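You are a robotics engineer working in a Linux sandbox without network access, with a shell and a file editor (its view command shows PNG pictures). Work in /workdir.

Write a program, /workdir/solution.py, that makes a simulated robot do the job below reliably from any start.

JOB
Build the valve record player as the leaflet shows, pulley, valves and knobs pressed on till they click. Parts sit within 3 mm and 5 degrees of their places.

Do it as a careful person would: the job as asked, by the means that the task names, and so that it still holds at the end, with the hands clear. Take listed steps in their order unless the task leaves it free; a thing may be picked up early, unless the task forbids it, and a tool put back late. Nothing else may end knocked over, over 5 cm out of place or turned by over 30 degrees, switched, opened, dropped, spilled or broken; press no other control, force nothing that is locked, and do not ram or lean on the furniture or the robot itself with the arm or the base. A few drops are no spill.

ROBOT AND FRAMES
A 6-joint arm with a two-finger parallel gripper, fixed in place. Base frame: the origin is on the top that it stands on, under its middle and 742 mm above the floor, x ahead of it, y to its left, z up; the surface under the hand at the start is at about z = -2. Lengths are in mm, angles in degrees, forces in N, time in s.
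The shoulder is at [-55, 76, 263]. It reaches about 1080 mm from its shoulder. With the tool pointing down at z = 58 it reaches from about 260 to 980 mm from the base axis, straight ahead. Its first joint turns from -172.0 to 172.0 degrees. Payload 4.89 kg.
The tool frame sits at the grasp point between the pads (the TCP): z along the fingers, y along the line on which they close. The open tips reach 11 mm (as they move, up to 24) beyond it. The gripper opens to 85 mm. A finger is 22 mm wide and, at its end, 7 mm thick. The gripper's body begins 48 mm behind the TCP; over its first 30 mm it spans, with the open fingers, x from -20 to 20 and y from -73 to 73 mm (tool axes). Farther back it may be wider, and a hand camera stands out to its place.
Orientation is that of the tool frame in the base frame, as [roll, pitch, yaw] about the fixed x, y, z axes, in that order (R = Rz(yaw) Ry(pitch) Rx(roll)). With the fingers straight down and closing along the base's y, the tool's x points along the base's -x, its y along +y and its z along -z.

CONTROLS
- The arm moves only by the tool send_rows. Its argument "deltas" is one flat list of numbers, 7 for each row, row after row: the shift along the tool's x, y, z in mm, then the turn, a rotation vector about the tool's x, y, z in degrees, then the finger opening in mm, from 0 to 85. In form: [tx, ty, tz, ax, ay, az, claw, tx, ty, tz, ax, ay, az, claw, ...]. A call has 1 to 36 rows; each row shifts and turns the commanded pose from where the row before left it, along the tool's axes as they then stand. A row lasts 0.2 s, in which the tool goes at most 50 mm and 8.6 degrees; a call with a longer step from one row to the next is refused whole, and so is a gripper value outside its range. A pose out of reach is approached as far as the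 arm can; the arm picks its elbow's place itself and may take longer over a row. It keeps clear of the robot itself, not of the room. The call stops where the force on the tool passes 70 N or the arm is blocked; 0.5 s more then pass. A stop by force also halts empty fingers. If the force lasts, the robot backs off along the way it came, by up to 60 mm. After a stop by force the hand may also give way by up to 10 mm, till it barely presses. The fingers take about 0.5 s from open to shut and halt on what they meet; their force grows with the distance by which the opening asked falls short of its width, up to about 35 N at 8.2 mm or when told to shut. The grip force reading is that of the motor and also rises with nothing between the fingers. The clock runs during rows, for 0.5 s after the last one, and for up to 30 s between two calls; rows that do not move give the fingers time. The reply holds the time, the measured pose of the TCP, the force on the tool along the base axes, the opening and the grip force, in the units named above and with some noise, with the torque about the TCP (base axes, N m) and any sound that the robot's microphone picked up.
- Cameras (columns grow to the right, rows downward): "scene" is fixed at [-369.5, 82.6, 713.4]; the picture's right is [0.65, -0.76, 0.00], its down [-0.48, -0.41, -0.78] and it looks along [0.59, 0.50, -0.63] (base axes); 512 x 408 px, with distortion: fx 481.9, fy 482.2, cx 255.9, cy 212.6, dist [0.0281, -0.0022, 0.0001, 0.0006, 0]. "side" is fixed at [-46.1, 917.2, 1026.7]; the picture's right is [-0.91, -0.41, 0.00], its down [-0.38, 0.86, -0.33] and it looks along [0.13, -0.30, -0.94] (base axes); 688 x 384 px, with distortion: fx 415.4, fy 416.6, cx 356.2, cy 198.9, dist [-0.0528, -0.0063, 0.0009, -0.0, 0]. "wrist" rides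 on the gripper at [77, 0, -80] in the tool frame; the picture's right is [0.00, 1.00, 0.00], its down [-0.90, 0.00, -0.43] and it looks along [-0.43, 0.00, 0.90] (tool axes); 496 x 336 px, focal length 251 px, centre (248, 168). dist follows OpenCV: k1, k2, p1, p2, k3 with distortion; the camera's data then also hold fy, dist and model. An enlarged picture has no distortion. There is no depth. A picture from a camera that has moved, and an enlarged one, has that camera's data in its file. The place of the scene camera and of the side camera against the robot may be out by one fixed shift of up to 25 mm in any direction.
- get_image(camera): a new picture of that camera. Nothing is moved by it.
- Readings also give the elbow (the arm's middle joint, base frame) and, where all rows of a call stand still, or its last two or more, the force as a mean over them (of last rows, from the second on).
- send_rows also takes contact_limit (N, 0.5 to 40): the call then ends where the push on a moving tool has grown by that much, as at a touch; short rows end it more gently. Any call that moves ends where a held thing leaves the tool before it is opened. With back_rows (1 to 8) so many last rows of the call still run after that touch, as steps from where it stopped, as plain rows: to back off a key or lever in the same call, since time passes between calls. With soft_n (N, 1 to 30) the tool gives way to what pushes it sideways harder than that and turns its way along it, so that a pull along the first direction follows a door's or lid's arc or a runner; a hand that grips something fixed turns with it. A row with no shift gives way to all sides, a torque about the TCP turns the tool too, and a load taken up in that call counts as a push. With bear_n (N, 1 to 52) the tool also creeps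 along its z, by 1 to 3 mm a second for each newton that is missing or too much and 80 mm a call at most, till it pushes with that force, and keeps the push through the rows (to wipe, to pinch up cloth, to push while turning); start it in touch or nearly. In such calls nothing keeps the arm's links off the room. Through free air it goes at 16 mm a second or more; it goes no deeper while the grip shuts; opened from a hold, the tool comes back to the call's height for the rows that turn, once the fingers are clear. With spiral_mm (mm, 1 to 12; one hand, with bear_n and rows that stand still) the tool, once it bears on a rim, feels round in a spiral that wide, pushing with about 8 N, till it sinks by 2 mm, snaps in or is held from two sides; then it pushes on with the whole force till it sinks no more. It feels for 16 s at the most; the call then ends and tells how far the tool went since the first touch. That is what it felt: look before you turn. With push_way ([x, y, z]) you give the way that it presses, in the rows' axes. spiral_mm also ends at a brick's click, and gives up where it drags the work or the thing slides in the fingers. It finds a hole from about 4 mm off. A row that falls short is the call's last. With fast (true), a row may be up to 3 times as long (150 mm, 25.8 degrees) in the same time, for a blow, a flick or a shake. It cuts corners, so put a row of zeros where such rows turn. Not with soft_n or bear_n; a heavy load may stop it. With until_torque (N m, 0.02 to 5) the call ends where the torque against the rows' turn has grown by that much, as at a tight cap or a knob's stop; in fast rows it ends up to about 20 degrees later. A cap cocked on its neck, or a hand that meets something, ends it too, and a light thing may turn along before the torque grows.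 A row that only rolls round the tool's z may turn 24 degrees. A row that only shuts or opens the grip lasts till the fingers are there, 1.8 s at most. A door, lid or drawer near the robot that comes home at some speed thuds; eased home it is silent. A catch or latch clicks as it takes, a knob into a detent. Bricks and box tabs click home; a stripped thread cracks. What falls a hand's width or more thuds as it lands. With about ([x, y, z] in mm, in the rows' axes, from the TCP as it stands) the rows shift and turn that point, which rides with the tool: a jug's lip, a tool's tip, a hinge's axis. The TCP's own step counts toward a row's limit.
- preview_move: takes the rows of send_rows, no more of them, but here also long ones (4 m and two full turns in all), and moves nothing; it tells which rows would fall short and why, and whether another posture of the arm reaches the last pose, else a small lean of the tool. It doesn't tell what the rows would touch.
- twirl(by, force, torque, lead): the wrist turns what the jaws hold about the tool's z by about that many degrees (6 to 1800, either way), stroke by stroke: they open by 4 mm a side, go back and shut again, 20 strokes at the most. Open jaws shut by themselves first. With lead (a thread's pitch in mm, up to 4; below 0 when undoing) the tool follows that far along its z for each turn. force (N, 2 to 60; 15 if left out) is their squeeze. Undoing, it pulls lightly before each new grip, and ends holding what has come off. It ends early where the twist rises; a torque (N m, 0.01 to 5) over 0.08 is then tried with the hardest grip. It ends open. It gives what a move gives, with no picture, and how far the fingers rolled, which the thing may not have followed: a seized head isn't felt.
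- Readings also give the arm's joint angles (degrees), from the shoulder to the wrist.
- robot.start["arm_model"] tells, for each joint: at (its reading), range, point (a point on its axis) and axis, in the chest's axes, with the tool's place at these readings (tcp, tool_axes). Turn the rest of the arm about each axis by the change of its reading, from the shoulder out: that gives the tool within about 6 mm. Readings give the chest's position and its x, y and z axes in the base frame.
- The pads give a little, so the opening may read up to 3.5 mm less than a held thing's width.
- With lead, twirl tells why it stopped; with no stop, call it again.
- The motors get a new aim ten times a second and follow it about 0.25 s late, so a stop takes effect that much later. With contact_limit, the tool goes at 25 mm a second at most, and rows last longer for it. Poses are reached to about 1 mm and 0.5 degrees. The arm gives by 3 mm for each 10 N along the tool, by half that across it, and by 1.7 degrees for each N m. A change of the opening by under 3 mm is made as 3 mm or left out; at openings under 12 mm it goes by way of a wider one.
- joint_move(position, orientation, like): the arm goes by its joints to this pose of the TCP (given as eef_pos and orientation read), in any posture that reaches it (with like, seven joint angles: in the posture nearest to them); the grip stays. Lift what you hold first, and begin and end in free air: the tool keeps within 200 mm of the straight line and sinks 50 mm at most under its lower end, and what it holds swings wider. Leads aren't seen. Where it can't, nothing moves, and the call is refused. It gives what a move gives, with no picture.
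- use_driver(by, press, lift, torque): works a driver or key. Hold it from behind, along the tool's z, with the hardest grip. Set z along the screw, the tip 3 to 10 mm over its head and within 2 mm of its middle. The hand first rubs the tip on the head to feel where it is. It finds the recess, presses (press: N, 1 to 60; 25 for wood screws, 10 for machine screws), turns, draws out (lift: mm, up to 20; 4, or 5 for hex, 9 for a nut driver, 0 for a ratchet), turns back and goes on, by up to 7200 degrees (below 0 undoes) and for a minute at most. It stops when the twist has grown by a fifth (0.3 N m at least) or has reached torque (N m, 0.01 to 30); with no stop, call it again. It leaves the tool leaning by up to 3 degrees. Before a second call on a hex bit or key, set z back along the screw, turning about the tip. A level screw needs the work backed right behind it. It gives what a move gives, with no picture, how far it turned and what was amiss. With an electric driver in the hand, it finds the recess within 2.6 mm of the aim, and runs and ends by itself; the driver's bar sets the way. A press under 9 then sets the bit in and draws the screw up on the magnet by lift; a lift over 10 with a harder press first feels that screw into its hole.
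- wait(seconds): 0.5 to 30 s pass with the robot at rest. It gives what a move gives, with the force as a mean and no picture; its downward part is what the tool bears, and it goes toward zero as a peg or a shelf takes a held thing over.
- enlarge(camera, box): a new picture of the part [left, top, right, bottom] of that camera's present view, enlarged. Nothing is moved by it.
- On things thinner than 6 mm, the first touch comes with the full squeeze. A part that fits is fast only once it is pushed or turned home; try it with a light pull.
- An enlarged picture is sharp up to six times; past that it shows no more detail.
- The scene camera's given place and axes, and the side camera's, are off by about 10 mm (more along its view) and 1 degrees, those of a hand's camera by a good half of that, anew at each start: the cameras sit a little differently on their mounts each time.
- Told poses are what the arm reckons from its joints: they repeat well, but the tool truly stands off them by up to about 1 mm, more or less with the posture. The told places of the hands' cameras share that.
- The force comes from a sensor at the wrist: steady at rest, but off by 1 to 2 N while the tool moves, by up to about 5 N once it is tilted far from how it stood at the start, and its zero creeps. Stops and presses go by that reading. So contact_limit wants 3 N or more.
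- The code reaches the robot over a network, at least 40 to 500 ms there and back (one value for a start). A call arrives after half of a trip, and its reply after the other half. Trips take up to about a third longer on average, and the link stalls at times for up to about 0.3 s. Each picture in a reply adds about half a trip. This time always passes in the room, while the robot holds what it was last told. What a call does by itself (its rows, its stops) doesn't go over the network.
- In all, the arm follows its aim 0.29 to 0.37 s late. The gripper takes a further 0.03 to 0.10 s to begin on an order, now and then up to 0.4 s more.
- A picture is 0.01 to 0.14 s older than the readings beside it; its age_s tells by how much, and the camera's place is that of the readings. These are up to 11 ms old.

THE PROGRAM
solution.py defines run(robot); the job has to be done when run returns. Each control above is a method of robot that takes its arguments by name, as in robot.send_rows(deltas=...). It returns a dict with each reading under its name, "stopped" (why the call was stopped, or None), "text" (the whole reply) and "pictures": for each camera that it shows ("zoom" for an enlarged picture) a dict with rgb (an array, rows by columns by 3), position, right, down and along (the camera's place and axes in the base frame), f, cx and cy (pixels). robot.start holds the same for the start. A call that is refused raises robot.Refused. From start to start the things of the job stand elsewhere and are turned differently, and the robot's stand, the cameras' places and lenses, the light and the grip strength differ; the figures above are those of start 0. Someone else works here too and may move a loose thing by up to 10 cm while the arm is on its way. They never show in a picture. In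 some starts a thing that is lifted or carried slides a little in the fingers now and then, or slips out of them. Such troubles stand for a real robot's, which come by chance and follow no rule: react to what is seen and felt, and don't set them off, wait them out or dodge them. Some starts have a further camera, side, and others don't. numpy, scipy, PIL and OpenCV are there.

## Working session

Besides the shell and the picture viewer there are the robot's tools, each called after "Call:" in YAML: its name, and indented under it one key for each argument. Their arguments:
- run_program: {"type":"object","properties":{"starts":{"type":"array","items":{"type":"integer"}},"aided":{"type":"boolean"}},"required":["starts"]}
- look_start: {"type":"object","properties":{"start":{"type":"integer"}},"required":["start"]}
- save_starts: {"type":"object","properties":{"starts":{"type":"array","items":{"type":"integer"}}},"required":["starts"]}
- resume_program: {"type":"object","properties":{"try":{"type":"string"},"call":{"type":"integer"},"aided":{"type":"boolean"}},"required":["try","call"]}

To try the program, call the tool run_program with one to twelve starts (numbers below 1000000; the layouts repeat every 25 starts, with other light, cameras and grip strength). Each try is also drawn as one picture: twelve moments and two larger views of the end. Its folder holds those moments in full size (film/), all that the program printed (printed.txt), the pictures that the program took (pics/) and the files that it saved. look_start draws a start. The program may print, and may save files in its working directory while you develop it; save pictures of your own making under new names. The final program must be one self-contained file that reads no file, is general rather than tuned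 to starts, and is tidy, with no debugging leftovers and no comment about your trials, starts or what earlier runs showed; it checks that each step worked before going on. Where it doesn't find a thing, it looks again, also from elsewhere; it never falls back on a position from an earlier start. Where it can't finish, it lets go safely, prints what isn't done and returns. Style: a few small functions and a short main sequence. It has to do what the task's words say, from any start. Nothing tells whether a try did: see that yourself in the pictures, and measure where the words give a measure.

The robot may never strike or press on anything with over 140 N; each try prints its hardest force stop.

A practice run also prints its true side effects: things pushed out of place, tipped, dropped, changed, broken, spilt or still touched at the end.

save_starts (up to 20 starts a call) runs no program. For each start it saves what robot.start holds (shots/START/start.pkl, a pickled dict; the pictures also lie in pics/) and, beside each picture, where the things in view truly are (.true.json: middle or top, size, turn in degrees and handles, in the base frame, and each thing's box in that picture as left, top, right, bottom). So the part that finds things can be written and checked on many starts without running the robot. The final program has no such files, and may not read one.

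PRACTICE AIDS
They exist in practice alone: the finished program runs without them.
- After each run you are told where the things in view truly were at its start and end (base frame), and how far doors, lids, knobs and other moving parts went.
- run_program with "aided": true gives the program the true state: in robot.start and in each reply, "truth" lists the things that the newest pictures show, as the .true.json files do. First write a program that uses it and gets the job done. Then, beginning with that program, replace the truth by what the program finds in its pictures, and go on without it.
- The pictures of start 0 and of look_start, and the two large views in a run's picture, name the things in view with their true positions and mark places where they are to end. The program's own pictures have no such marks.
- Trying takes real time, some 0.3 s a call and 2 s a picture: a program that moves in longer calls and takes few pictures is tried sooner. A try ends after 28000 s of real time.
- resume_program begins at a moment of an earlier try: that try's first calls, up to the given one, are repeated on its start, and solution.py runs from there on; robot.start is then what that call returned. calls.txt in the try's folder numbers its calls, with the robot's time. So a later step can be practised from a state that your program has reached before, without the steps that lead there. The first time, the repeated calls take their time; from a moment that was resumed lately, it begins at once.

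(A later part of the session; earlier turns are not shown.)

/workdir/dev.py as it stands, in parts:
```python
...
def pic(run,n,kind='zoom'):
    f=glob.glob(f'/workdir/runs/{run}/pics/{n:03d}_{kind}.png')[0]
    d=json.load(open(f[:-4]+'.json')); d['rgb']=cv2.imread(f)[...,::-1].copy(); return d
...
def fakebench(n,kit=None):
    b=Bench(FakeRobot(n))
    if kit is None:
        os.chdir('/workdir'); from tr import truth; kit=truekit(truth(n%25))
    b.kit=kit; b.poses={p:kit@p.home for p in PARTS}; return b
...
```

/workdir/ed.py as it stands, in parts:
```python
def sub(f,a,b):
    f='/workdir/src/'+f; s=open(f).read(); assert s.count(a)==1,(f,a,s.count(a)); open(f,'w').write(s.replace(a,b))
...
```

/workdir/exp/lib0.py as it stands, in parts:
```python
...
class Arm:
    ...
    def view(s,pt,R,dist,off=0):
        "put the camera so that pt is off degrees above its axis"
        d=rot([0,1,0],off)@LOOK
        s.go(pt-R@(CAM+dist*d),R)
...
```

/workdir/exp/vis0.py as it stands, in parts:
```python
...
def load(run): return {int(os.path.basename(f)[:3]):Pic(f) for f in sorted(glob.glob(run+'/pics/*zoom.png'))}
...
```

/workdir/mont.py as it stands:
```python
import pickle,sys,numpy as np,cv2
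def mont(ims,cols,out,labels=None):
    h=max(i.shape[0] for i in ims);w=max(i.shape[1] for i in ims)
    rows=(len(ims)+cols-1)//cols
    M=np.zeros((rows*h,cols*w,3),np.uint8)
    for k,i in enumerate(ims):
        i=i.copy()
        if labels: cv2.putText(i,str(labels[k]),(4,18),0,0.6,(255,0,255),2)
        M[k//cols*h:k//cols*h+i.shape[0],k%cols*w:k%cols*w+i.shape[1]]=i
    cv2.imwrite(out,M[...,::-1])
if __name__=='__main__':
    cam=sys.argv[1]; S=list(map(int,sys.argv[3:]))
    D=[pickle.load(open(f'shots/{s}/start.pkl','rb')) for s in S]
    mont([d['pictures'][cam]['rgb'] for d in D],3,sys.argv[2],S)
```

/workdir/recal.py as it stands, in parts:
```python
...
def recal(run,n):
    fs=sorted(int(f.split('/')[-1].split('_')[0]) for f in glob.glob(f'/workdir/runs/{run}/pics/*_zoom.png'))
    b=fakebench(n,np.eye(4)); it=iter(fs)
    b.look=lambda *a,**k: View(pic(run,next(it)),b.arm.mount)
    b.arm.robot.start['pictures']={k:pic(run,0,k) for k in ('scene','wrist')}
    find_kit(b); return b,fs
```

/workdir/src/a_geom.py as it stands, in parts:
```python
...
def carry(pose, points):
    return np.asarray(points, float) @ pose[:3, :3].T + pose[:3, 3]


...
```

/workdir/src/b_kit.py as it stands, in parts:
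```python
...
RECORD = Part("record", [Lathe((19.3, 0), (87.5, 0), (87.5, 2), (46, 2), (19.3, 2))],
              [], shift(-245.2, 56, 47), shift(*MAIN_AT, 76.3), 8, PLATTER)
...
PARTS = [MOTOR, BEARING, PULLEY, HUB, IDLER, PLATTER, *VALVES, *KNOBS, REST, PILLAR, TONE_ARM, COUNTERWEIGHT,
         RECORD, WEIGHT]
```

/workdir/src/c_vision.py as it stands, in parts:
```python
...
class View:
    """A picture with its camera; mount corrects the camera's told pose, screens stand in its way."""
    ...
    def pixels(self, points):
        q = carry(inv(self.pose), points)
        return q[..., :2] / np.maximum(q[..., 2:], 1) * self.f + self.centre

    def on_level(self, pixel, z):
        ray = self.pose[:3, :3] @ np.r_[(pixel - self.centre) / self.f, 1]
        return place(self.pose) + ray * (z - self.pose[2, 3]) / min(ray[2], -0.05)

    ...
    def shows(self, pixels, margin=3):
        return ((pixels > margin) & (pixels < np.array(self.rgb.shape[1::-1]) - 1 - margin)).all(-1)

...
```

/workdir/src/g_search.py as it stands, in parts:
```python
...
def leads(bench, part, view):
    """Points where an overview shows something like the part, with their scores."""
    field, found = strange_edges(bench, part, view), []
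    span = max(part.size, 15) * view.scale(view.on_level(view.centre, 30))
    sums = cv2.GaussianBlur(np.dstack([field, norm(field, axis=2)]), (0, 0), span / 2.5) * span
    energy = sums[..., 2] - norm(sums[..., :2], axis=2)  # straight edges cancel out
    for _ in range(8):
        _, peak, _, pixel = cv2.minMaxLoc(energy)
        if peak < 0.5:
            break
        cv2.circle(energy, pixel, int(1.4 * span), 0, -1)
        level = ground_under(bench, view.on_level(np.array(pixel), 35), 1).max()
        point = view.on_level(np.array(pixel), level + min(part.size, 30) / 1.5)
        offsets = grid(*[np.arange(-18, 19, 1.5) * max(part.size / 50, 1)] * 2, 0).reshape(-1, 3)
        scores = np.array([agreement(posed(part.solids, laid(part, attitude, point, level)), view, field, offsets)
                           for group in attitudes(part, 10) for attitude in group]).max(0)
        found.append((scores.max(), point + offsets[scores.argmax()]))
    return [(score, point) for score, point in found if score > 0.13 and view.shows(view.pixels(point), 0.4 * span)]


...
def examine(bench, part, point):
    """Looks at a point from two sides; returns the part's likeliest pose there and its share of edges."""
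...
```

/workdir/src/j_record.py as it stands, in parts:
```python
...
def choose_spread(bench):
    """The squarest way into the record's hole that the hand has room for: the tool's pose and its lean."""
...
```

View /workdir/v/a.png

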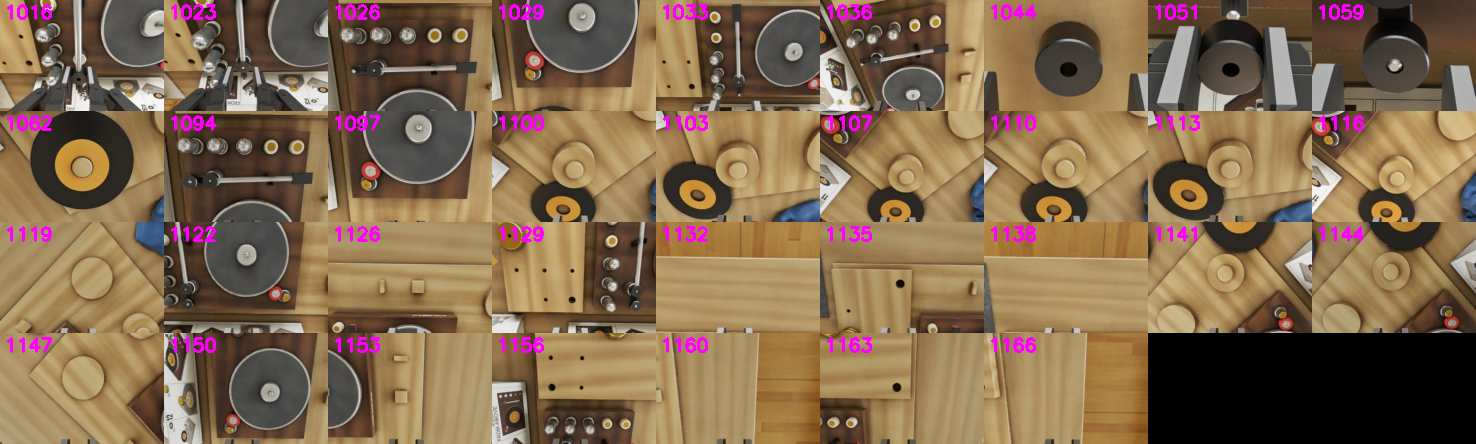

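```bash
cd /workdir && cat src/e_hand.py src/i_steps.py
```

```text
# ---------------------------------------------------------------- the arm

def pointing_down(side, lean=0.0):
    """The hand pointing down with its camera towards the heading side, leant over to that side."""
    return turn(side * Z) @ turn(lean * Y) @ turn(180 * X)


def lean_and_side(pose):
    lean = swing(-Z, pose[:3, 2])
    return lean, heading((turn(-lean) @ pose)[:3, 0])


def tip_reach(opening):
    return np.sqrt(57.15 ** 2 - (opening / 2 - 6) ** 2) - 33.15


@lru_cache(None)
def hand_solids(opening):
    half, tip = opening / 2, tip_reach(opening)
    link = np.array([0, 34 - opening / 2.9, -12 - opening / 4 - tip])
    solids = [Box((-20, 20), (-40, 40), (-100, -48)), Lathe((40, -200), (40, -96)),
              Box((62, 98), (-16, 16), (-120, -88)), Box((-57, -30), (-18, 18), (-125, -83))]
    for side in np.eye(4), turn(180 * Z):
        solids += [Box((-11, 11), (half, half + 7), (tip - 38, tip), side),
                   Box((-8, 8), (half, half + 11), (tip - 13, tip - 5), side),
                   Box((-8, 8), (half, half + 14), (tip - 44, tip - 12), side),
                   Box((-20, 20), (half, half + 15), (-50, tip - 39), side),
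                   Box((-14, 14), (half, half + 31), (tip - 58, tip - 43), side),
                   Box((-14, 14), (-7, 7), (0, norm(link) + 7),
                       side @ shift(0, half + 24, tip - 51) @ turn(swing(Z, link)))]
    return solids


def hand_skin(opening):
    return skin(*hand_solids(min(round(opening), 85)))


def hand_is_clear(pose, opening, bodies, spare=1.2):
    """Whether the fingertips keep this far from the bodies, and the rest of the hand a little farther."""
    points = hand_skin(opening)
    margins = spare + np.minimum(0.07 * (points[:, 2].max() - points[:, 2]), 4)
    return (gaps(bodies, carry(pose, points), spare + 5) > margins).all()


def between(start, goal, pitch=45.0, spin=0):
    """Poses from start to goal, a row apart; spin adds whole turns about the tool's axis."""
    leans, sides = zip(lean_and_side(start), lean_and_side(goal))
    twist = wrap(sides[1] - sides[0]) + 360 * spin
    count = int(max(norm(place(goal) - place(start)) / pitch, (abs(twist) + norm(leans[1] - leans[0])) / 8.4)) + 1
    return [shift(place(start) * (1 - t) + place(goal) * t) @ turn(leans[0] * (1 - t) + leans[1] * t)
            @ pointing_down(sides[0] + t * twist) for t in np.arange(1, count + 1) / count]


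def rows_through(poses, claws):
    steps = [inv(a) @ b for a, b in zip(poses, poses[1:])]
    return [float(x) for step, claw in zip(steps, np.broadcast_to(claws, len(steps)))
            for x in (*place(step), *turn_of(step), claw)]


class Arm:
    """pose is where the hand is, aimed where it was told to be."""

    def __init__(self, robot):
        self.robot, self.claw, self.mount, self.clicked = robot, 85.0, np.eye(4), False
        self.read(robot.start)
        self.model = {key: np.array(value, float) for key, value in robot.start["arm_model"].items()}
        self.model["range"][5] = -155, 155  # bent farther, the hand meets the forearm
        self.chest = shift(robot.start["chest position"])
        self.lens = View(robot.start["pictures"]["wrist"])
        self.eye = inv(self.pose) @ self.lens.told

    def read(self, reply, aimed=None):
        """Takes in a reply; tells whether its call ran to the end."""
        rotation = Rotation.from_euler("xyz", reply["orientation"], degrees=True)
        self.pose = shift(reply["eef_pos"]) @ turn(rotation.as_rotvec(degrees=True))
        self.joints, self.opening = np.array(reply["joint angles"]), reply["opening"]
        self.force = np.array(reply.get("mean force", reply["wrist_force"]))
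        self.clicked |= bool(re.search("heard.*(click|snap)", reply["text"]))
        ran = not reply["stopped"] and "out of reach" not in reply["text"]
        self.aimed = aimed if ran and aimed is not None else self.pose
        log_reply(self, reply)  # DBG
        return ran

    def links(self, joints):
        """The tool's pose and the joints' places and axes at these joint angles."""
        model, pose, points, axes = self.model, self.chest, [], []
        for point, axis, angle in zip(model["point"], model["axis"], joints - model["at"]):
            points.append(carry(pose, point))
            axes.append(pose[:3, :3] @ axis)
            pose = pose @ shift(point) @ turn(axis * angle) @ shift(-point)
        tool = shift(model["tcp"])
        tool[:3, :3] = model["tool_axes"].T
        return pose @ tool, np.array(points), np.array(axes)

    def solve(self, goal, joints):
        """The joint angles near the given ones that reach the goal, or None."""
        for _ in range(25):
            pose, points, axes = self.links(joints)
            miss = np.r_[place(goal) - place(pose), 5 * turn_of(goal @ inv(pose))]
            if norm(miss) < 1:
                return joints
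            slopes = np.c_[np.radians(np.cross(axes, place(pose) - points)), 5 * axes]
            step = np.linalg.solve(slopes @ slopes.T + 0.02 * np.eye(len(joints)), slopes @ miss)
            joints = joints + step * min(1, 25 / np.abs(step).max())
        return None

    def limb_points(self, joints):
        """Points along the middle of the forearm and the wrist."""
        pose, points, axes = self.links(joints)
        wrist = carry(pose, -242 * Z)
        ends = [(points[3], points[4]), (points[4] + 20 * axes[4], points[5]), (points[5] + 20 * axes[5], wrist),
                (carry(pose, -265 * Z), carry(pose, -200 * Z))]
        return np.concatenate([np.linspace(a, b, 6) for a, b in ends])

    def can_follow(self, poses, bodies, reserve):
        """Whether the arm gets through the poses, clear of the bodies and itself, with a reserve in its joints."""
        joints, limbs = self.joints, []
        low = np.minimum(self.model["range"][:, 0] + reserve, joints - 1)
        high = np.maximum(self.model["range"][:, 1] - 2, joints + 1)
        for pose in poses:
            before, joints = joints, self.solve(pose, joints)
            if joints is None or np.abs(joints - before).max() > 35 or (joints < low).any() or (joints > high).any():
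                return False
            limbs.append(self.limb_points(joints))
        if gaps(bodies, np.array(limbs), 70.0).min() < 63:
            return False
        some = poses[::-(len(poses) // 35 + 1)][::-1] + [raised(poses[-1], -1.4 * reserve)]
        try:
            return not self.robot.preview_move(deltas=rows_through([self.aimed] + some, self.claw)).get("would fall short")
        except self.robot.Refused:
            return False

    def follow(self, poses, claws=None, **options):
        """Sends the poses as rows; tells whether all of them ran."""
        rows = rows_through([self.aimed] + poses, self.claw if claws is None else claws)
        self.claw, aimed = rows[-1], None if "bear_n" in options else poses[-1]
        return all(self.read(self.robot.send_rows(deltas=rows[first:first + 7 * 36], **options), aimed)
                   for first in range(0, len(rows), 7 * 36))

    def move(self, goal, pitch=20.0, **options):
        return self.follow(between(self.aimed, goal, pitch) + [goal], **options)

    def grip(self, opening):
        self.follow([self.aimed] * 2, np.clip(opening, 0, 85))

    def jump(self, goal, joints=None):
        """Goes by the joints to a pose close by, through free air; that is more exact than rows are."""
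        angles = Rotation.from_matrix(goal[:3, :3]).as_euler("xyz", degrees=True)
        like = self.joints if joints is None else joints
        reply = self.robot.joint_move(position=place(goal).tolist(), orientation=angles.tolist(), like=like.tolist())
        if not self.read(reply, goal):
            raise Trouble("the hand was stopped on its way")
        say("      aim", place(goal) - place(self.pose))  # DBG

    def bend(self, joints):
        """Turns the joints evenly to these angles."""
        for step in np.linspace(self.joints, joints, 6)[1:]:
            self.jump(self.links(step)[0], step)

    def picture(self, point=None, size=None):
        """A view from the hand's camera, enlarged to what lies within size of the point."""
        height, width = self.lens.rgb.shape[:2]
        middle = half = np.array([width, height]) / 2
        if point is not None:
            self.lens.pose = self.pose @ self.eye @ self.mount
            half = middle * np.clip(size * self.lens.scale(point) / middle[1], 1 / 6, 1)
            middle = np.clip(self.lens.pixels(point), half, 2 * middle - half)
        reply = self.robot.enlarge(camera="wrist", box=np.r_[middle - half, middle + half].tolist())
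        _STATE["truth"] = reply.get("truth", [])  # DBG
        return View(reply["pictures"]["zoom"], self.mount, posed(hand_solids(round(self.opening))[4:], self.pose))

    def facing(self, point, side, slant, distance, aside=0):
        """The pose from which the camera sees the point from the heading side, slant off the vertical."""
        sight = (turn(12 * X) @ turn(aside * Y))[:3, 2] * distance
        return shift(point) @ pointing_down(side, slant - 13.4) @ shift(-carry(self.eye, sight))


# ---------------------------------------------------------------- taking and placing

def close_up(bench, part, pose):
    return bench.arm.picture(carry(pose, part.middle), part.size + 6)


def take(bench, part, plan):
    """Grips the part, after a last look at it from just above."""
    arm, tips = bench.arm, tip_reach(plan.width) * Z
    goal = bench.poses[part] @ plan.grasp
    height = carry(bench.poses[part], part.points)[:, 2].max() - carry(goal, tips)[2] + 8
    arm.grip(plan.width + SPREAD)
    bench.travel(raised(goal, height + 15))
    if not confirm(bench, part, close_up(bench, part, bench.poses[part])):
        raise Trouble(f"the {part.name} has been moved")
    goal = bench.poses[part] @ plan.grasp
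    arm.jump(raised(goal, height))
    arm.move(goal, 5, contact_limit=12)
    if norm(place(goal) - place(arm.pose)) > 2:
        raise Trouble(f"something keeps the fingers from the {part.name}")
    arm.jump(goal)
    arm.grip(plan.width - 9)
    if not -3 < arm.opening - plan.width < 1.5:
        raise Trouble(f"the fingers missed the {part.name}")
    bench.load = part, inv(arm.pose) @ raised(bench.poses.pop(part), -0.4)
    bench.clicked.discard(part)


def see_load(bench):
    """Measures how the held part sits in the fingers; it may have slid."""
    part, pose = bench.load
    tool = bench.arm.pose
    view = close_up(bench, part, tool @ pose).within(tool)
    found, share = match(part.solids, [pose], [view], 2.4, (1, 1, 0.1, 0.2, 0.5, 2))
    say("   in hand", place(found) - place(pose), turn_of(found @ inv(pose)), share, "true", true_off(part, tool @ pose, tool))  # DBG
    if share < 0.7 or norm(place(found - pose)) > 1:
        pads = shift((tip_reach(bench.arm.opening) - 8) * Z)
        guesses = [shift(place(found - pose) * Y - slide * tool[2, :3]) @ pads @ turn(lean * Y) @ inv(pads) @ pose
                   for slide in np.arange(-4.5, 13, 1.5) for lean in (0, -5, 5, -10, 10, -18, 18, -28, 28)]
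        slid = match(part.solids, guesses, [view], 0.8, (0.2, 0.5, 2, 0.3, 3, 2))
        if slid[1] > share + 0.07:
            found, share = slid
            say("   SLID", place(found) - place(pose), turn_of(found @ inv(pose)), share)  # DBG
    show("held " + part.name, view.within(inv(tool)), part.solids, tool @ found, share)  # DBG
    bench.load = part, found
    if share < 0.7 * SURE or tilt(inv(pose) @ found) > 15:
        raise Trouble(f"the {part.name} has slipped")


def see_target(bench, plan):
    """Measures a place on the plinth anew from just above it, as the arm's errors differ with its posture."""
    part, hold = bench.load
    view = bench.arm.picture(carry(plan.target, plan.depth * Z), 25)
    held = posed(part.solids, bench.arm.pose @ hold)
    plinth, share = refine(FITTINGS, bench.plinth, [view], (1, 1, 0.01, 1e-3, 1e-3, 1e-3), held)
    say("   target", place(plinth - bench.plinth), share)  # DBG
    if share > 0.6:
        plan.target = shift(place(plinth - bench.plinth)) @ plan.target


def ways_in(part):
    """Offsets and spiral widths to try in turn. The tone arm tips up under a spiral, so its pin is pecked for."""
    if part.carrier is TONE_ARM:
        return [(offset, 0) for offset in (0 * Z, *circle(0.9, 0)[0][::3], *circle(1.7, 0)[0][::2])]
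    return [(0 * Z, spiral) for spiral in (0, 3, 5)]


def feel_in(bench, plan, offset, spiral):
    """Starts the held part into its place, feeling round in a spiral that wide; tells whether it went in."""
    arm, (part, hold) = bench.arm, bench.load
    goal = shift(offset) @ plan.target @ inv(hold)
    arm.jump(raised(goal, plan.depth + 2))
    if spiral:
        arm.follow([arm.aimed] * 8, bear_n=10, spiral_mm=spiral, push_way=(-arm.pose[2, :3]).tolist())
    elif plan.depth:
        arm.move(raised(arm.aimed, -7), 1.5)
    say("   entered", plan.depth - (arm.pose - goal)[2, 3], arm.force, "spiral", spiral)  # DBG
    return not plan.depth or plan.depth - (arm.pose - goal)[2, 3] > (2 if part.clicks else 3.6)


def bear_down(arm, goal, most):
    """Pushes down, harder step by step, till there is a click, the force is reached or the goal is passed."""
    for _ in range(16):
        if not arm.clicked and arm.force[2] < most and (arm.pose - goal)[2, 3] > -1.8:
            arm.move(raised(arm.aimed, -3))
    say("   pressed", int(arm.clicked), most, arm.force, (arm.pose - goal)[:3, 3])  # DBG


def put(bench, plan):
    """Brings the held part over its place, feels it in and lets go."""
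    arm, part = bench.arm, bench.load[0]
    bench.travel(raised(plan.target @ inv(bench.load[1]), plan.depth + 18))
    above, arm.clicked = arm.aimed, False
    if plan.depth and not part.carrier:
        see_target(bench, plan)
    for way in ways_in(part):
        see_load(bench)
        if feel_in(bench, plan, *way):
            break
        arm.move(above)
    else:
        raise Trouble(f"the {part.name} does not go in")
    goal = plan.target @ inv(bench.load[1])
    arm.move(raised(arm.aimed, plan.short - 0.7 - (arm.aimed - goal)[2, 3]), 3, contact_limit=25)
    say("   left", (arm.pose - goal)[:3, 3], arm.force)  # DBG
    if plan.depth and part.clicks:
        bear_down(arm, goal, 25)
    arm.move(arm.pose)
    arm.grip(plan.width + RELEASE)
    bench.poses[part], bench.load = plan.target, None
    if not plan.depth:
        arm.move(arm.aimed @ shift(0, 0, -12), 3)
    arm.move(raised(arm.aimed, 2 * part.middle[2] + 10))
    if arm.clicked:
        bench.clicked.add(part)


def press(bench, part):
    """Presses on the part's top with the shut fingertips, till it clicks or is firm at its full depth."""
    arm = bench.arm
    top = shift(carry(bench.seat(part), 2 * part.middle) + tip_reach(0) * Z) @ pointing_down(bench.front)
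    lean_log(bench, part, "before")  # DBG
    arm.grip(0)
    bench.travel(raised(top, 14))
    arm.jump(raised(top, 8))
    arm.clicked = False
    arm.move(raised(arm.aimed, -12), 1, contact_limit=4)
    bear_down(arm, top, 54)
    if arm.clicked or (arm.force[2] > 50 and (arm.pose - top)[2, 3] < -0.2):
        bench.clicked.add(part)
        bench.poses[part] = bench.seat(part)
    arm.move(raised(top, 25))
    arm.grip(40)
    lean_log(bench, part, "after")  # DBG


def straighten(bench, valve):
    """A valve can lean in its socket. Two grips at right angles set it upright, and each pushes it home."""
    arm, (low, _, width) = bench.arm, valve.holds[1]
    glass = shift(place(bench.poses[valve]) + (low + 8 + tip_reach(width)) * Z)
    goals = [glass @ pointing_down(bench.front + side) for side in (-45, 45)]
    lean_log(bench, valve, "before")  # DBG
    arm.grip(width + SPREAD)
    bench.travel(raised(goals[0], 45))
    for goal in goals:
        arm.jump(goal)
        arm.grip(width - 9)
        if abs(arm.opening - width) > 3:
            raise Trouble("the fingers missed the valve")
        arm.clicked = False
        bear_down(arm, goal, 18)
        arm.move(arm.pose)
        arm.grip(width + SPREAD)
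    arm.move(raised(arm.aimed, 50))
    lean_log(bench, valve, "after")  # DBG


def let_go(bench):
    """Sets down in the open what the hand still holds, frees it and draws the hand back."""
    arm = bench.arm
    by_hole = bench.load and bench.load[0] is RECORD and arm.claw > 0
    if bench.load:
        part, hold = bench.load
        if by_hole or arm.opening - arm.claw > 1.5:
            with suppress(Trouble):
                bench.travel(raised(in_the_open(bench, part, arm.pose @ hold, inv(hold)) @ inv(hold), 30))
            arm.move(raised(arm.aimed, -35), 3, contact_limit=5)
        pose = arm.pose @ hold
        middle = carry(pose, part.middle)
        bench.poses[part], bench.load = laid(part, pose, middle, ground_under(bench, middle, 1).max()), None
    arm.grip(13 if by_hole else arm.opening + RELEASE)
    arm.move(arm.aimed @ shift(0, 0, -40))
```

```bash
cd /workdir && cat dev.py recal.py exp/cw.py ed.py && cat src/h_plan.py
```

```text
import glob,os,json,pickle,time
os.makedirs('/tmp/devw',exist_ok=True)
for f in sorted(glob.glob('/workdir/src/[a-y]_*.py')): exec(compile(open(f).read(),f,'exec'))
from mont import mont
def say(*a): print(*a)
def keep(*a): pass
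def show(*a): pass
def log_reply(*a): pass
def pic(run,n,kind='zoom'):
    f=glob.glob(f'/workdir/runs/{run}/pics/{n:03d}_{kind}.png')[0]
    d=json.load(open(f[:-4]+'.json')); d['rgb']=cv2.imread(f)[...,::-1].copy(); return d
def overlay(v,solids,pose,others=(),k=2,gain=1):
    im=cv2.resize(np.clip(255*(v.rgb/255)**(1/gain),0,255).astype(np.uint8),None,fx=k,fy=k,interpolation=cv2.INTER_CUBIC)
    P,px,n=v.outline(posed(solids,pose),others)
    for p in px: cv2.circle(im,tuple(np.round(((p+.5)*k-.5)*16).astype(int).tolist()),12,(0,255,0),-1,cv2.LINE_AA,4)
    return im
def tri(*obs):
    A=np.zeros((3,3));b=np.zeros(3)
    for v,uv in obs:
        p=place(v.pose); d=unit(v.pose[:3,:3]@np.r_[(np.array(uv)-v.centre)/v.f,1]);M=np.eye(3)-np.outer(d,d);A+=M;b+=M@p
    return np.linalg.solve(A,b)
def kept(run):
    out=[]
    with open(f'/workdir/runs/{run}/keep.pkl','rb') as f:
        while True:
            try: out.append(pickle.load(f))
            except EOFError: return out
def kview(e):
    t,_,n,label,rgb,told,pose,f,centre,ap,op,ppose,share=e
    v=View(dict(right=told[:3,0],down=told[:3,1],along=told[:3,2],position=told[:3,3],f=f,cx=centre[0]+.5,cy=centre[1]+.5,rgb=rgb),inv(told)@pose,posed(hand_solids(round(op))[4:],ap))
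    v.label,v.hand,v.opening,v.fit,v.share,v.n=label,ap,op,ppose,share,n
    return v
def views(run): return {e[2]:kview(e) for e in kept(run) if e[1]=='view'}
def calib(run): return [e[2:] for e in kept(run) if e[1]=='calibration'][-1]
class FakeRobot:
    class Refused(Exception): pass
    def __init__(s,n): s.start=pickle.load(open(f'/workdir/shots/{n%25}/start.pkl','rb'))
    def preview_move(s,**k): return {}
def fakebench(n,kit=None):
    b=Bench(FakeRobot(n))
    if kit is None:
        os.chdir('/workdir'); from tr import truth; kit=truekit(truth(n%25))
    b.kit=kit; b.poses={p:kit@p.home for p in PARTS}; return b
SL={'drive motor':(320,-177),'idler wheel':(255,-107),'platter':(-245,-131.5),'record weight':(385,-37),'arm rest':(320,103),'counterweight':(385,103),'motor pulley':(385,-177),'vinyl single':(-245,56)}
def truekit(truth):
    A=np.array([SL[t['name']] for t in truth if t['name'] in SL]); B=np.array([t['centre'][:2] for t in truth if t['name'] in SL])
    a=(A-A.mean(0))@[1,1j]; b=(B-B.mean(0))@[1,1j]; yaw=np.degrees(np.angle((b*a.conj()).sum()))
    return shift(*B.mean(0),0)@turn(yaw*Z)@shift(*-A.mean(0),0)
from dev import *
import sys
def recal(run,n):
    fs=sorted(int(f.split('/')[-1].split('_')[0]) for f in glob.glob(f'/workdir/runs/{run}/pics/*_zoom.png'))
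    b=fakebench(n,np.eye(4)); it=iter(fs)
    b.look=lambda *a,**k: View(pic(run,next(it)),b.arm.mount)
    b.arm.robot.start['pictures']={k:pic(run,0,k) for k in ('scene','wrist')}
    find_kit(b); return b,fs


def setup(robot):
    first = robot.get_image(camera="wrist")
    robot.start.update({k: v for k, v in first.items() if k not in robot.start or k == "pictures"})
    bench = Bench(robot); arm = bench.arm
    arm.claw = 13.0
    bench.kit, bench.arm.mount = np.array([[0.1132861660589169, 0.9935624009490656, 0.0, 193.36206948673603], [-0.9935624009490656, 0.11328616605891689, 0.0, 703.7489006373283], [0.0, 0.0, 1.0, 0.7876137732823636], [0.0, 0.0, 0.0, 1.0]]), np.array([[0.9999289767797283, -0.007200498868170292, -0.00949706335111788, -2.2565959206864523], [0.007235815111552652, 0.9999670145741145, 0.003689545148653999, 1.5401356502195074], [0.009470183520771615, -0.003758002099787643, 0.999948095175095, 4.568554640222026], [0.0, 0.0, 0.0, 1.0]])

    k = PARTS.index(COUNTERWEIGHT)
    bench.poses = {p: bench.kit @ (p.seat if i < k else p.home) for i, p in enumerate(PARTS)}
    bench.clicked = set(p for p in PARTS if p.clicks)
    bench.poses.pop(COUNTERWEIGHT)
    bench.poses[TONE_ARM] = bench.kit @ shift(-0.39, -0.03, 0) @ TONE_ARM.seat
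    return bench, arm
def sub(f,a,b):
    f='/workdir/src/'+f; s=open(f).read(); assert s.count(a)==1,(f,a,s.count(a)); open(f,'w').write(s.replace(a,b))
def cut(f,a,b,new):
    f='/workdir/src/'+f; s=open(f).read(); i=s.index(a); j=s.index(b,i) if b else len(s); open(f,'w').write(s[:i]+new+s[j:])


# ---------------------------------------------------------------- choosing a grip

SPREAD, RELEASE = 14, 7  # how much wider than a part the fingers open to take it and to leave it


@dataclass
class Plan:
    grasp: np.ndarray   # the tool's pose in the part's frame
    width: float
    target: np.ndarray  # where the part is to go
    depth: float        # the way that it slides into that place
    short: float        # the last bit of that way, which it has to slide by itself


@lru_cache(None)
def rolls(step):
    return np.array([turn(angle * Z) for angle in range(0, 360, step)])


@lru_cache(None)
def grasps(part):
    """All ways to hold a part: their costs, tool poses and widths."""
    found = []
    pitches = [*range(-170, 181, 10), -15, -5, 5, 15]
    for (rank, (low, high, width)), pitch, past in product(enumerate(part.holds), pitches, (0, 3, 6, -3.5)):
        stretch = np.outer(np.arange(low + 0.25, high, 0.5), Z)
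        for height in np.arange(low - 10.5, high, 2) + 11 * abs(np.sin(np.radians(pitch))):
            tips = shift(-np.sign(pitch) * past, 0, height) @ pointing_down(0, pitch)
            x, _, z = carry(inv(tips), stretch).T
            touch = 0.5 * ((np.abs(x) < 9) & (z < 0) & (z > -18)).sum()
            if touch >= 4.5 and (pitch or not past):
                cost = 3 * rank + 60 / touch + norm(carry(tips, -9 * Z) - part.middle) / 30
                found.append((cost, tips @ shift(0, 0, -tip_reach(width)), width))
    length = 2 * part.middle[2]
    for aside, way in product((0, -4, 4), (90, -90)) if part.size < 35 else ():
        endwise = shift(part.middle) @ turn(way * X) @ pointing_down(0) @ shift(aside, 0, 3 - tip_reach(length))
        found.append((20 + abs(aside), endwise, length))
    ways = {(REST, 18): rolls(180) @ turn(90 * Z), (TONE_ARM, 24): rolls(180)}  # these holds are not free all round
    found = [(cost, way @ tool, width) for cost, tool, width in found for way in ways.get((part, width), rolls(15))]
    for along, roll, side in product((28, 50, 72), rolls(4), (0, 180)) if part is TONE_ARM else ():
        across = TUBE.at @ shift(0, 0, along) @ roll @ turn(-90 * Y) @ pointing_down(side)
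        found.append((12 + along / 15, across @ shift(0, 0, 3 - tip_reach(7)), 7))
    return tuple(map(np.array, zip(*found)))


def awkwardness(bench, poses):
    """The cost of a hand's poses: none if upright, with the camera to the front, and unlike any that failed."""
    lean = np.degrees(np.arccos(np.clip(-poses[..., 2, 2], -1, 1)))
    side = wrap(heading([poses[..., 0, 0], poses[..., 1, 0]]) - bench.front)
    cost = np.where(lean > 61, np.inf, (lean / 14) ** 2 + lean / 8 + np.abs(side - 5) / 60)
    for failed in bench.failures:
        alike = (poses[..., :3, :3] * failed[:3, :3]).sum(-2).clip(0) ** [8, 8, 100]
        cost += 2 * alike.sum(-1) * (norm(poses[..., :2, 3] - failed[:2, 3], axis=-1) < 25)
    return cost


def room_test(bench, part):
    """A test of whether the hand can come down to a pose and work its fingers there.

    Whether the arm gets there is worked out only once for all like poses within a cell of the given size."""
    others, known = bench.bodies(without=part), {}

    def has_room(tool, width, extra, cell=50):
        exact, rough = (cell, width, *tool.round(1).flat), (cell, *tool[:3, :3].round(1).flat, *(place(tool) // cell))
        if exact not in known and known.get(rough, True):
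            known[exact] = all(hand_is_clear(raised(tool, height), width + more, others)
                               for height, more in ((0, 0), (0, extra), (12, extra), (30, extra)))
            if known[exact] and rough not in known:
                known[rough] = bench.route(tool, 2 * part.middle[2], 12) is not None
        return known.get(exact) and known[rough]

    return has_room


def choose(bench, part, targets, depth):
    """The least awkward plan that takes a part from where it lies to one of the targets, or None."""
    pose, has_room = bench.poses[part], room_test(bench, part)
    shorts = [short for short in (0, 3, 6, 9) if short <= depth / 2 and not (short and part.clicks)]
    taking, tools, widths = grasps(part)
    taking = taking + awkwardness(bench, pose @ tools)
    options = [(cost + awkwardness(bench, targets @ grasp), grasp, width)
               for cost, grasp, width in zip(taking, tools, widths) if cost < np.inf]
    best, least = None, np.inf
    for costs, grasp, width in sorted(options, key=lambda option: option[0].min()):
        fits = (gaps(posed(part.solids, pose), carry(raised(pose @ grasp, height), hand_skin(width + more))).min() > 0.2
                for height, more in ((0, 2), (10, SPREAD - 4), (25, SPREAD - 4)))
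        if costs.min() < least and has_room(pose @ grasp, width, SPREAD) and all(fits):
            for short, k in product(shorts, costs.argsort()):
                ends = (pose @ grasp, width, SPREAD), (raised(targets[k] @ grasp, short), width, RELEASE)
                if costs[k] + short < least and all(has_room(*end, cell) for cell in (50, 5) for end in ends):
                    best, least = Plan(grasp, width, targets[k], depth, short), costs[k] + short - 0.3
    if best: say("plan", part.name, "cost %.1f" % least, "w", best.width, "tip", carry(best.grasp, tip_reach(best.width) * Z), "short", best.short, *[(round(float(norm(lean_and_side(p)[0]))), round(float(wrap(lean_and_side(p)[1] - bench.front)))) for p in (pose @ best.grasp, best.target @ best.grasp)], "depth", depth, "tilt", round(tilt(best.target)))  # DBG
    return best


def plan_seating(bench, part):
    return choose(bench, part, bench.seat(part) @ rolls(part.period), part.depth)


def open_spot(bench, part):
    """A free place on the table, in front of the kit."""
    spots = carry(bench.kit, [(x, -305, GROUND[0].high[2]) for x in (60, -40, 160)])
    return max(spots, key=lambda spot: gaps(bench.bodies(without=part)[len(FIXTURES + DECK):], spot[None], 120.0)[0])


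def in_the_open(bench, part, pose, grasp):
    """The pose of a part set down on the open spot as it is, but turned so that the hand can get there."""
    spot = open_spot(bench, part)
    for yaw in 0, 45, -45, 90, -90, 180:
        target = laid(part, turn(yaw * Z) @ pose, spot, spot[2])
        if bench.route(target @ grasp, reserve=12):
            return target
    raise Trouble(f"there is no place to set the {part.name} down")


def grasps_from_above(bench, part):
    """Ways for an upright hand to close along or across a part as it lies: costs, tool poses and widths."""
    pose = bench.poses[part]
    axis = bench.front if abs(pose[2, 2]) > 0.98 else heading(pose[:3, 2])
    for side, skew, aside, deep in product(range(0, 360, 90), range(-12, 13, 3), range(-9, 10), (5, 3, 1, -2)):
        tips = shift(carry(pose, part.middle)) @ pointing_down(axis + side + skew) @ shift(aside, 0, deep)
        x, y, z = carry(inv(tips) @ pose, part.points).T
        held = y[(np.abs(x) < 11) & (z < 0)]
        if len(held) and np.ptp(held) < 75:
            tool = tips @ shift(0, (held.min() + held.max()) / 2, -tip_reach(np.ptp(held)))
            yield awkwardness(bench, tool) + abs(skew) / 3 + abs(aside) / 3 - deep, tool, np.ptp(held)


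def plan_fishing_out(bench, part):
    """A plan to lift a part out of a tight place, such as the gap between plinth and tray."""
    pose, others = bench.poses[part], bench.bodies(without=part)
    ways = [(cost - 1.5 * spare, tool, width, spare) for cost, tool, width in grasps_from_above(bench, part)
            for spare in (1, 0, -1)]
    for _, tool, width, spare in sorted(ways, key=lambda way: way[0]):
        if all(hand_is_clear(tool, width + more, others, spare) for more in (SPREAD, 0)) and bench.route(tool):
            say("plan fishing", spare, width, carry(inv(bench.kit) @ tool, tip_reach(width) * Z), wrap(lean_and_side(tool)[1] - bench.front))  # DBG
            return Plan(inv(pose) @ tool, width, in_the_open(bench, part, pose, inv(pose) @ tool), 0, 0)
    raise Trouble(f"the {part.name} lies where the hand cannot take it")


def plan_laying_out(bench, part):
    """A plan to lay a part out in the open, where the hand can get a better grip on it."""
    lying = min(range(45, 100), key=lambda lean: -carry(turn(lean * X), part.points - part.middle)[:, 2].min())
    spot, ways = open_spot(bench, part), [(0, (90,), 0), (lying, (0, 180), 0)]
    if part is TONE_ARM:  # let go at such a lean, it rolls on towards upright
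        ways = [(lean, (90, -90), 5 * bool(lean)) for lean in (0, 28, -28, 116, -116)]
    for lean, yaws, drop in ways:
        targets = [laid(part, turn((bench.front + yaw) * Z) @ turn(lean * X) @ roll, spot, spot[2] + drop)
                   for yaw, roll in product(yaws, rolls(part.period))]
        if plan := choose(bench, part, np.array(targets), 0):
            return plan
    return plan_fishing_out(bench, part)
```

```bash
cd /workdir && cat src/c_vision.py src/a_zdebug.py; cat lg.py
```

```text
# ---------------------------------------------------------------- pictures

class View:
    """A picture with its camera; mount corrects the camera's told pose, screens stand in its way."""

    def __init__(self, picture, mount=np.eye(4), screens=()):
        axes = np.array([picture[k] for k in ("right", "down", "along")]).T
        self.told = shift(picture["position"]) @ turn(turn_of(axes))
        self.pose = self.told @ mount
        self.f = picture["f"]
        self.centre = np.array([picture["cx"], picture["cy"]]) - 0.5
        self.rgb = np.asarray(picture["rgb"], np.float32)
        self.tone = cv2.GaussianBlur(np.sqrt(self.rgb + 12), (0, 0), 0.8)
        self.screens = list(screens)

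    def within(self, frame):
        """The same view, described in another frame."""
        view = copy(self)
        view.pose = inv(frame) @ self.pose
        view.screens = [(solid, inv(frame) @ pose) for solid, pose in self.screens]
        return view

    def pixels(self, points):
        q = carry(inv(self.pose), points)
        return q[..., :2] / np.maximum(q[..., 2:], 1) * self.f + self.centre

    def on_level(self, pixel, z):
        ray = self.pose[:3, :3] @ np.r_[(pixel - self.centre) / self.f, 1]
        return place(self.pose) + ray * (z - self.pose[2, 3]) / min(ray[2], -0.05)

    def scale(self, point):
        return self.f / max(carry(inv(self.pose), point)[2], 50)

    def shows(self, pixels, margin=3):
        return ((pixels > margin) & (pixels < np.array(self.rgb.shape[1::-1]) - 1 - margin)).all(-1)

    def outline(self, bodies, others=()):
        """The edge points of posed solids that this view should show, with their pixels and normals."""
        eye = place(self.pose)
        pieces = [(carry(at, p), t @ at[:3, :3].T) for s, at in bodies for p, t in s.edges(carry(inv(at), eye))]
        points, tangents = map(np.concatenate, zip(*pieces))
        pixels = self.pixels(points)
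        seen = self.shows(pixels)
        if seen.any():
            seen[seen] = in_sight(points[seen], eye, bodies + self.screens + list(others))
        along = unit(self.pixels(points + 0.1 * tangents) - pixels)
        return points[seen], pixels[seen], (along[:, ::-1] * [1, -1])[seen]

    def edge_field(self, blur):
        """The edges' strength (0 to 1) and doubled direction, as two channels."""
        tone = cv2.GaussianBlur(self.tone, (0, 0), blur)
        gx, gy = (cv2.Sobel(tone, -1, *way) * float(np.hypot(blur, 1)) / 8 for way in ((1, 0), (0, 1)))
        xx, xy, yy = (gx * gx).sum(2), (gx * gy).sum(2), (gy * gy).sum(2)
        return np.dstack([xx - yy, 2 * xy]) / (xx + yy + 0.25)[..., None]

    def nearest_edges(self, pixels, normals, reach):
        """For each pixel: the way along its normal to the likeliest edge, and that edge's weight."""
        steps = np.arange(-np.ceil(reach) - 2, np.ceil(reach) + 3)
        across = pixels[:, None] + steps[:, None] * normals[:, None]
        along = (normals[:, ::-1] * [1, -1])[:, None]
        strip = sum(sample(self.tone, across + k * along) for k in (-1.5, 0, 1.5)) / 3
        slope = norm(strip[:, 2:] - strip[:, :-2], axis=2)
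        before, here, after = slope[:, :-2], slope[:, 1:-1], slope[:, 2:]
        ways = steps[2:-2] + np.clip((before - after) / np.minimum(2 * (before + after) - 4 * here, -1e-6), -1, 1)
        weights = ((here >= before) & (here > after)) * here ** 2 / (here ** 2 + 0.4)
        best = np.arange(len(ways)), (weights * np.exp(-(ways / reach) ** 2)).argmax(1)
        return ways[best], weights[best]


def sample(image, pixels):
    return cv2.remap(image, pixels.astype(np.float32), None, cv2.INTER_LINEAR, borderMode=cv2.BORDER_REPLICATE)


def refine(solids, pose, views, play, others=(), reaches=(1.5, 1.0, 0.6, 0.4, 0.3)):
    """Fits a model to the edges in the views. play: how far it may be off, as for nudge.

    Returns the pose and the share of the model's edges that the pictures confirm."""
    step, share = np.zeros(6), 0.0
    for reach in reaches:
        now, matches = nudge(pose, step), []
        for view in views:
            points, pixels, normals = view.outline(posed(solids, now), others)
            if len(points) >= 10:
                span = max(reach * view.scale(points.mean(0)), 1.5)
                ways, weights = view.nearest_edges(pixels, normals, span)
                matches.append((view, carry(inv(now), points), pixels + ways[:, None] * normals, normals / span, weights))
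        if not matches:
            return pose, 0.0

        def misses(step):
            return np.concatenate([((view.pixels(carry(nudge(pose, step), points)) - found) * normals).sum(1)
                                   for view, points, found, normals, _ in matches])

        weights = np.concatenate([match[-1] for match in matches])
        for _ in range(4):
            miss = misses(step)
            slopes = np.array([misses(step + 0.01 * e) - miss for e in np.eye(6)]) / 0.01
            trust = slopes * weights / (1 + (2 * miss) ** 2) ** 2 * 30 / len(miss)
            prior = 1 / np.square(play)
            step = step - np.linalg.solve(trust @ slopes.T + np.diag(prior), trust @ miss + prior * step)
        share = np.mean(weights * (np.abs(misses(step)) < 0.8))
    return nudge(pose, step), share


def agreement(bodies, view, field, offsets):
    """How well the solids' edges agree with a view's edge field at each of the offsets."""
    points, pixels, normals = view.outline(bodies)
    if len(points) < 10:
        return np.zeros(len(offsets))
    some = slice(None, None, len(points) // 120 + 1)
    middle, (nx, ny) = points.mean(0), normals[some].T
    moves = view.pixels(middle + offsets) - view.pixels(middle)
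    moved = pixels[some] + moves[:, None]
    found = sample(field, moved) * view.shows(moved)[..., None]
    return (found[..., 0] * (nx * nx - ny * ny) + found[..., 1] * 2 * nx * ny).mean(1)


def ranked(solids, guesses, views, radius, pitch, heights):
    """The guessed poses, each shifted by up to radius to where it agrees best with the views; the best first."""
    span = np.arange(-radius, radius + 0.01, pitch)
    offsets = np.array(list(product(span, span, heights)))
    fields = [view.edge_field(max(0.6 * pitch * view.scale(place(guesses[0])), 0.7)) for view in views]
    found = []
    for guess in guesses:
        scores = sum(agreement(posed(solids, guess), *pair, offsets) for pair in zip(views, fields))
        found.append((scores.max(), shift(offsets[scores.argmax()]) @ guess))
    return [pose for _, pose in sorted(found, key=lambda item: -item[0])]


def match(solids, guesses, views, radius, play, others=(), heights=(0,), tries=8):
    """The best fit of a model within radius of any of the guessed poses, and its share of edges."""
    reaches = np.geomspace(max(radius / 5.6, 1), 0.3, 5 if radius < 14 else 8)
    poses = ranked(solids, guesses, views, radius, max(radius / 14, 0.4), heights)[:tries]
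    return max((refine(solids, pose, views, play, others, reaches) for pose in poses), key=lambda fit: fit[1])


import pickle as _pickle, time as _time  # DBG
np.set_printoptions(suppress=True, precision=2, linewidth=200)  # DBG
_STATE = dict(t=0.0, n=0, t0=_time.time())  # DBG
def say(*a):  # DBG
    with open("log.txt", "a") as f: print("%6.1f" % _STATE["t"], *[round(float(x), 2) if isinstance(x, (float, np.floating)) else x for x in a], file=f)  # DBG
def keep(*a):  # DBG
    with open("keep.pkl", "ab") as f: _pickle.dump((_STATE["t"],) + a, f)  # DBG
def log_reply(arm, reply):  # DBG
    _STATE["t"] = reply["time_s"]; _STATE["arm"] = arm  # DBG
    known = ("time_s", "eef_pos", "orientation", "wrist_force", "torque", "opening", "gripper_force", "joint angles", "elbow", "chest", "mean force", "joints allow", "stopped")  # DBG
    extra = [l for l in reply["text"].split("\n") if not l.startswith(known)]  # DBG
    say("    .", place(arm.pose), arm.force, arm.opening, reply["gripper_force"], reply["stopped"] or "", *extra)  # DBG
def show(label, view, solids, pose, share):  # DBG
    _STATE["n"] += 1; arm = _STATE["arm"]  # DBG
    im = np.clip(view.rgb, 0, 255).astype(np.uint8).copy()  # DBG
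    if pose is not None:  # DBG
        for p in view.outline(posed(solids, pose))[1]: cv2.circle(im, tuple(np.round(p * 16).astype(int).tolist()), 10, (0, 255, 0), -1, cv2.LINE_AA, 4)  # DBG
    cv2.putText(im, "%d %s %.2f" % (_STATE["n"], label, share), (4, 326), 0, 0.8, (255, 255, 0), 2)  # DBG
    cv2.imwrite("o%03d.jpg" % _STATE["n"], im[..., ::-1])  # DBG
    keep("view", _STATE["n"], label, view.rgb.astype(np.uint8), view.told, view.pose, view.f, view.centre, arm.pose, arm.opening, pose, share)  # DBG
    say("  view", _STATE["n"], label, share, "real", round(_time.time() - _STATE["t0"]))  # DBG
def snap(arm):  # DBG
    r = arm.robot.get_image(camera="wrist"); show("wrist", View(r["pictures"]["wrist"], arm.mount), None, None, 0)  # DBG
    for t in r.get("truth", []):  # DBG
        if t["name"] == "vinyl single": say("   TRUE record", t["centre"], "in hand", carry(inv(arm.pose), t["centre"]))  # DBG
def true_off(part, pose, frame):  # DBG
    c = carry(pose, (part.points.min(0) + part.points.max(0)) / 2); ts = [t for t in _STATE.get("truth", []) if t["name"] == part.name.replace("record", "vinyl single").replace("vinyl single w", "record w")]  # DBG
    if ts: t = min(ts, key=lambda t: norm(t["centre"] - c)); return "(%.1f %.1f %.1f) tilt %s" % (*(frame[:3, :3].T @ (t["centre"] - c)), t["tilt"])  # DBG
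def lean_log(bench, part, when):  # DBG
    _STATE["truth"] = bench.arm.robot.get_image(camera="wrist").get("truth", []); say("   LEAN", when, part.name, true_off(part, bench.seat(part), bench.kit))  # DBG
import sys,re,glob
# lg.py run-prefix : short digest of logs
for d in sorted(glob.glob('/workdir/runs/'+sys.argv[1]+'*')):
    L=open(d+'/log.txt').read().split('\n'); print('==',d.split('/')[-1],[l for l in L if 'real' in l][-1].split()[-1],'s real')
    for i,l in enumerate(L):
        if re.search(r'TROUBLE|SEARCH|SLID|examined|spiral [1-9]|touches| record \d|pressed 0|heard: (?!snap)|left the|slip',l) and ' view ' not in l: print(i+1,re.sub(r' +',' ',l)[:170])
```

```bash
cd /workdir && cat > t.py <<'EOF'
from recal import *
import pickle
run='045_start320'
b,fs=recal(run,320)
pickle.dump((b.kit,b.arm.mount),open('v/cal320.pkl','wb'))
print(b.kit.tolist(), b.arm.mount.tolist())
k=PARTS.index(RECORD)
b.poses={p:b.kit@(p.seat if i<k else p.home) for i,p in enumerate(PARTS)}
del b.poses[RECORD]
print('true', carry(inv(b.kit),(973,481,6)))
ims=[]
for n in (1107,1116,1141,1144):
    v=View(pic(run,n),b.arm.mount)
    print(n,[(round(float(s),2),carry(inv(b.kit),p).round()) for s,p in leads(b,RECORD,v)])
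    h,w=v.rgb.shape[:2]
    print([carry(inv(b.kit),v.on_level(np.array(c),0)).round()[:2] for c in ((0,0),(w,0),(w,h),(0,h))])
    ims.append(v.rgb.astype(np.uint8))
for n in (1103,1113): ims.append(pic(run,n)['rgb'])
mont(ims,3,'v/a.png',list('abcdef'))
EOF
python3 t.py | tail -12
```

```text
adjust [ 4.14 -0.27 -5.36  0.25  0.13 -0.69  0.05 -0.03 -0.03 -0.01] 0.2415609350755266
adjust [ 4.24 -0.12 -5.32  0.29  0.11 -0.71  0.02 -0.01  0.   -0.  ] 0.2221453547551765
[[-0.6838742868655973, 0.7295998627768993, 0.0, 627.9968634920615], [-0.7295998627768995, -0.6838742868655974, 0.0, 364.8135798626904], [0.0, 0.0, 1.0, 0.2659119750647784], [0.0, 0.0, 0.0, 1.0]] [[0.999922333657127, 0.012328555841830287, 0.0018257504046486676, 4.241020350184597], [-0.012319111166312714, 0.9999111263145195, -0.005096957180618577, -0.1200628889638399], [-0.0018884262647061046, 0.005074069696397773, 0.9999853437240762, -5.317738927000362], [0.0, 0.0, 0.0, 1.0]]
true [-320.71  172.26    5.73]
1107 []
[array([-19.,  96.]), array([-266., -155.]), array([-551.,    0.]), array([-179.,  383.])]
1116 []
[array([-20.,  92.]), array([-266., -161.]), array([-552.,   -6.]), array([-180.,  378.])]
1141 []
[array([-455.,    7.]), array([-187.,  282.]), array([ 48., 113.]), array([-283., -226.])]
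1144 []
[array([-455.,    1.]), array([-187.,  276.]), array([ 48., 107.]), array([-283., -231.])]
```

View /workdir/v/a.png

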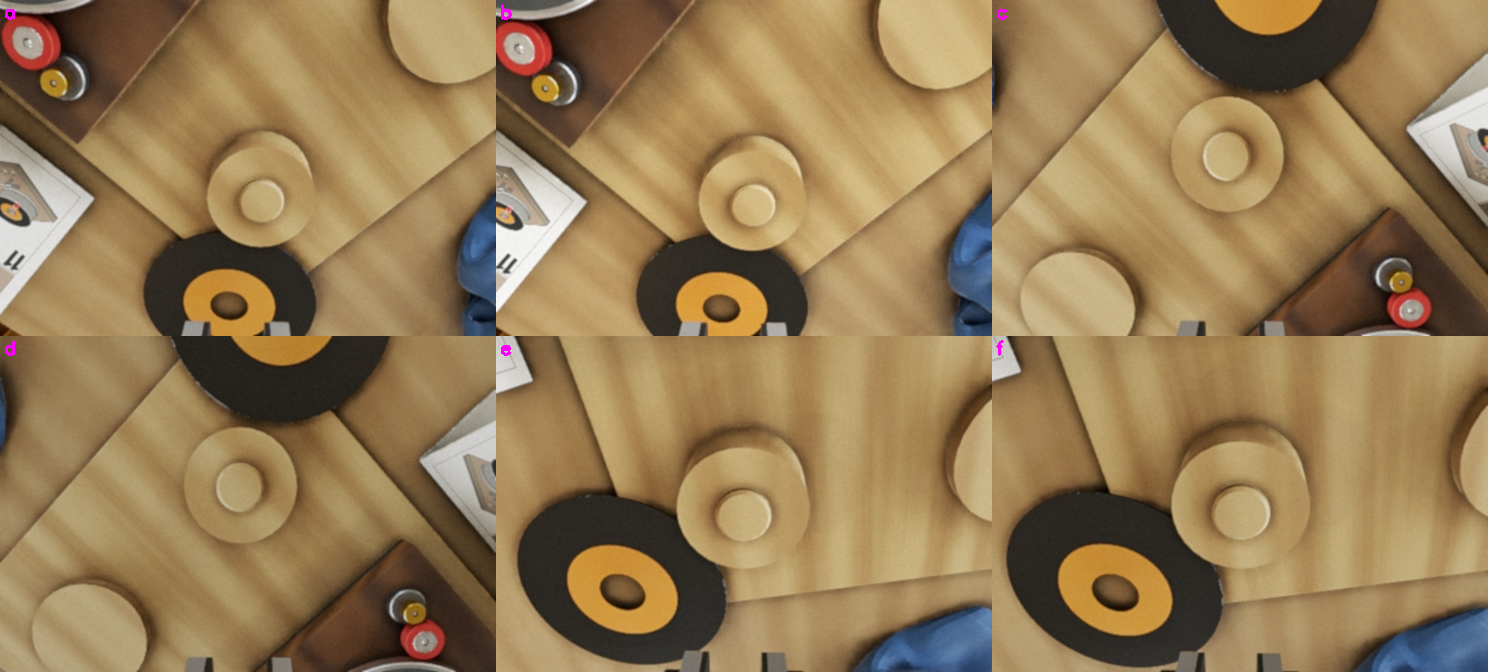

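```bash
cd /workdir && python3 - <<'EOF'
from ed import *
sub('g_search.py','view.shows(view.pixels(point), 0.4 * span)]','view.shows(view.pixels(point), 8)]')
EOF
cat > t.py <<'EOF'
from dev import *
run='045_start320'
b=fakebench(320,np.eye(4)); b.kit,b.arm.mount=pickle.load(open('v/cal320.pkl','rb'))
k=PARTS.index(RECORD)
b.poses={p:b.kit@(p.seat if i<k else p.home) for i,p in enumerate(PARTS)}
del b.poses[RECORD]
for n in (1107,1116,1141,1144):
    v=View(pic(run,n),b.arm.mount)
    print(n,[(round(float(s),2),carry(inv(b.kit),p).round()) for s,p in leads(b,RECORD,v)])
it=iter((1100,1103)); b.look=lambda *a,**k: View(pic(run,next(it)),b.arm.mount)
import dev; dev.true_off=lambda *a:None
pose,share=examine(b,RECORD,carry(b.kit,(-318,170,20)))
b.poses[RECORD]=pose
t=time.time(); print(choose_spread(b), time.time()-t)
EOF
python3 t.py | tail -22
```

```text
1107 [(0.52, array([-320.,  172.,   18.])), (0.39, array([-448.,  -38.,   18.]))]
1116 [(0.53, array([-320.,  173.,   18.])), (0.41, array([-451.,  -38.,   18.]))]
1141 []
1144 []
examined [-319.26  171.64    6.52] 4.936187926870829 -1.6412560537826517 0.7449091 true None
None 10.097140312194824
```

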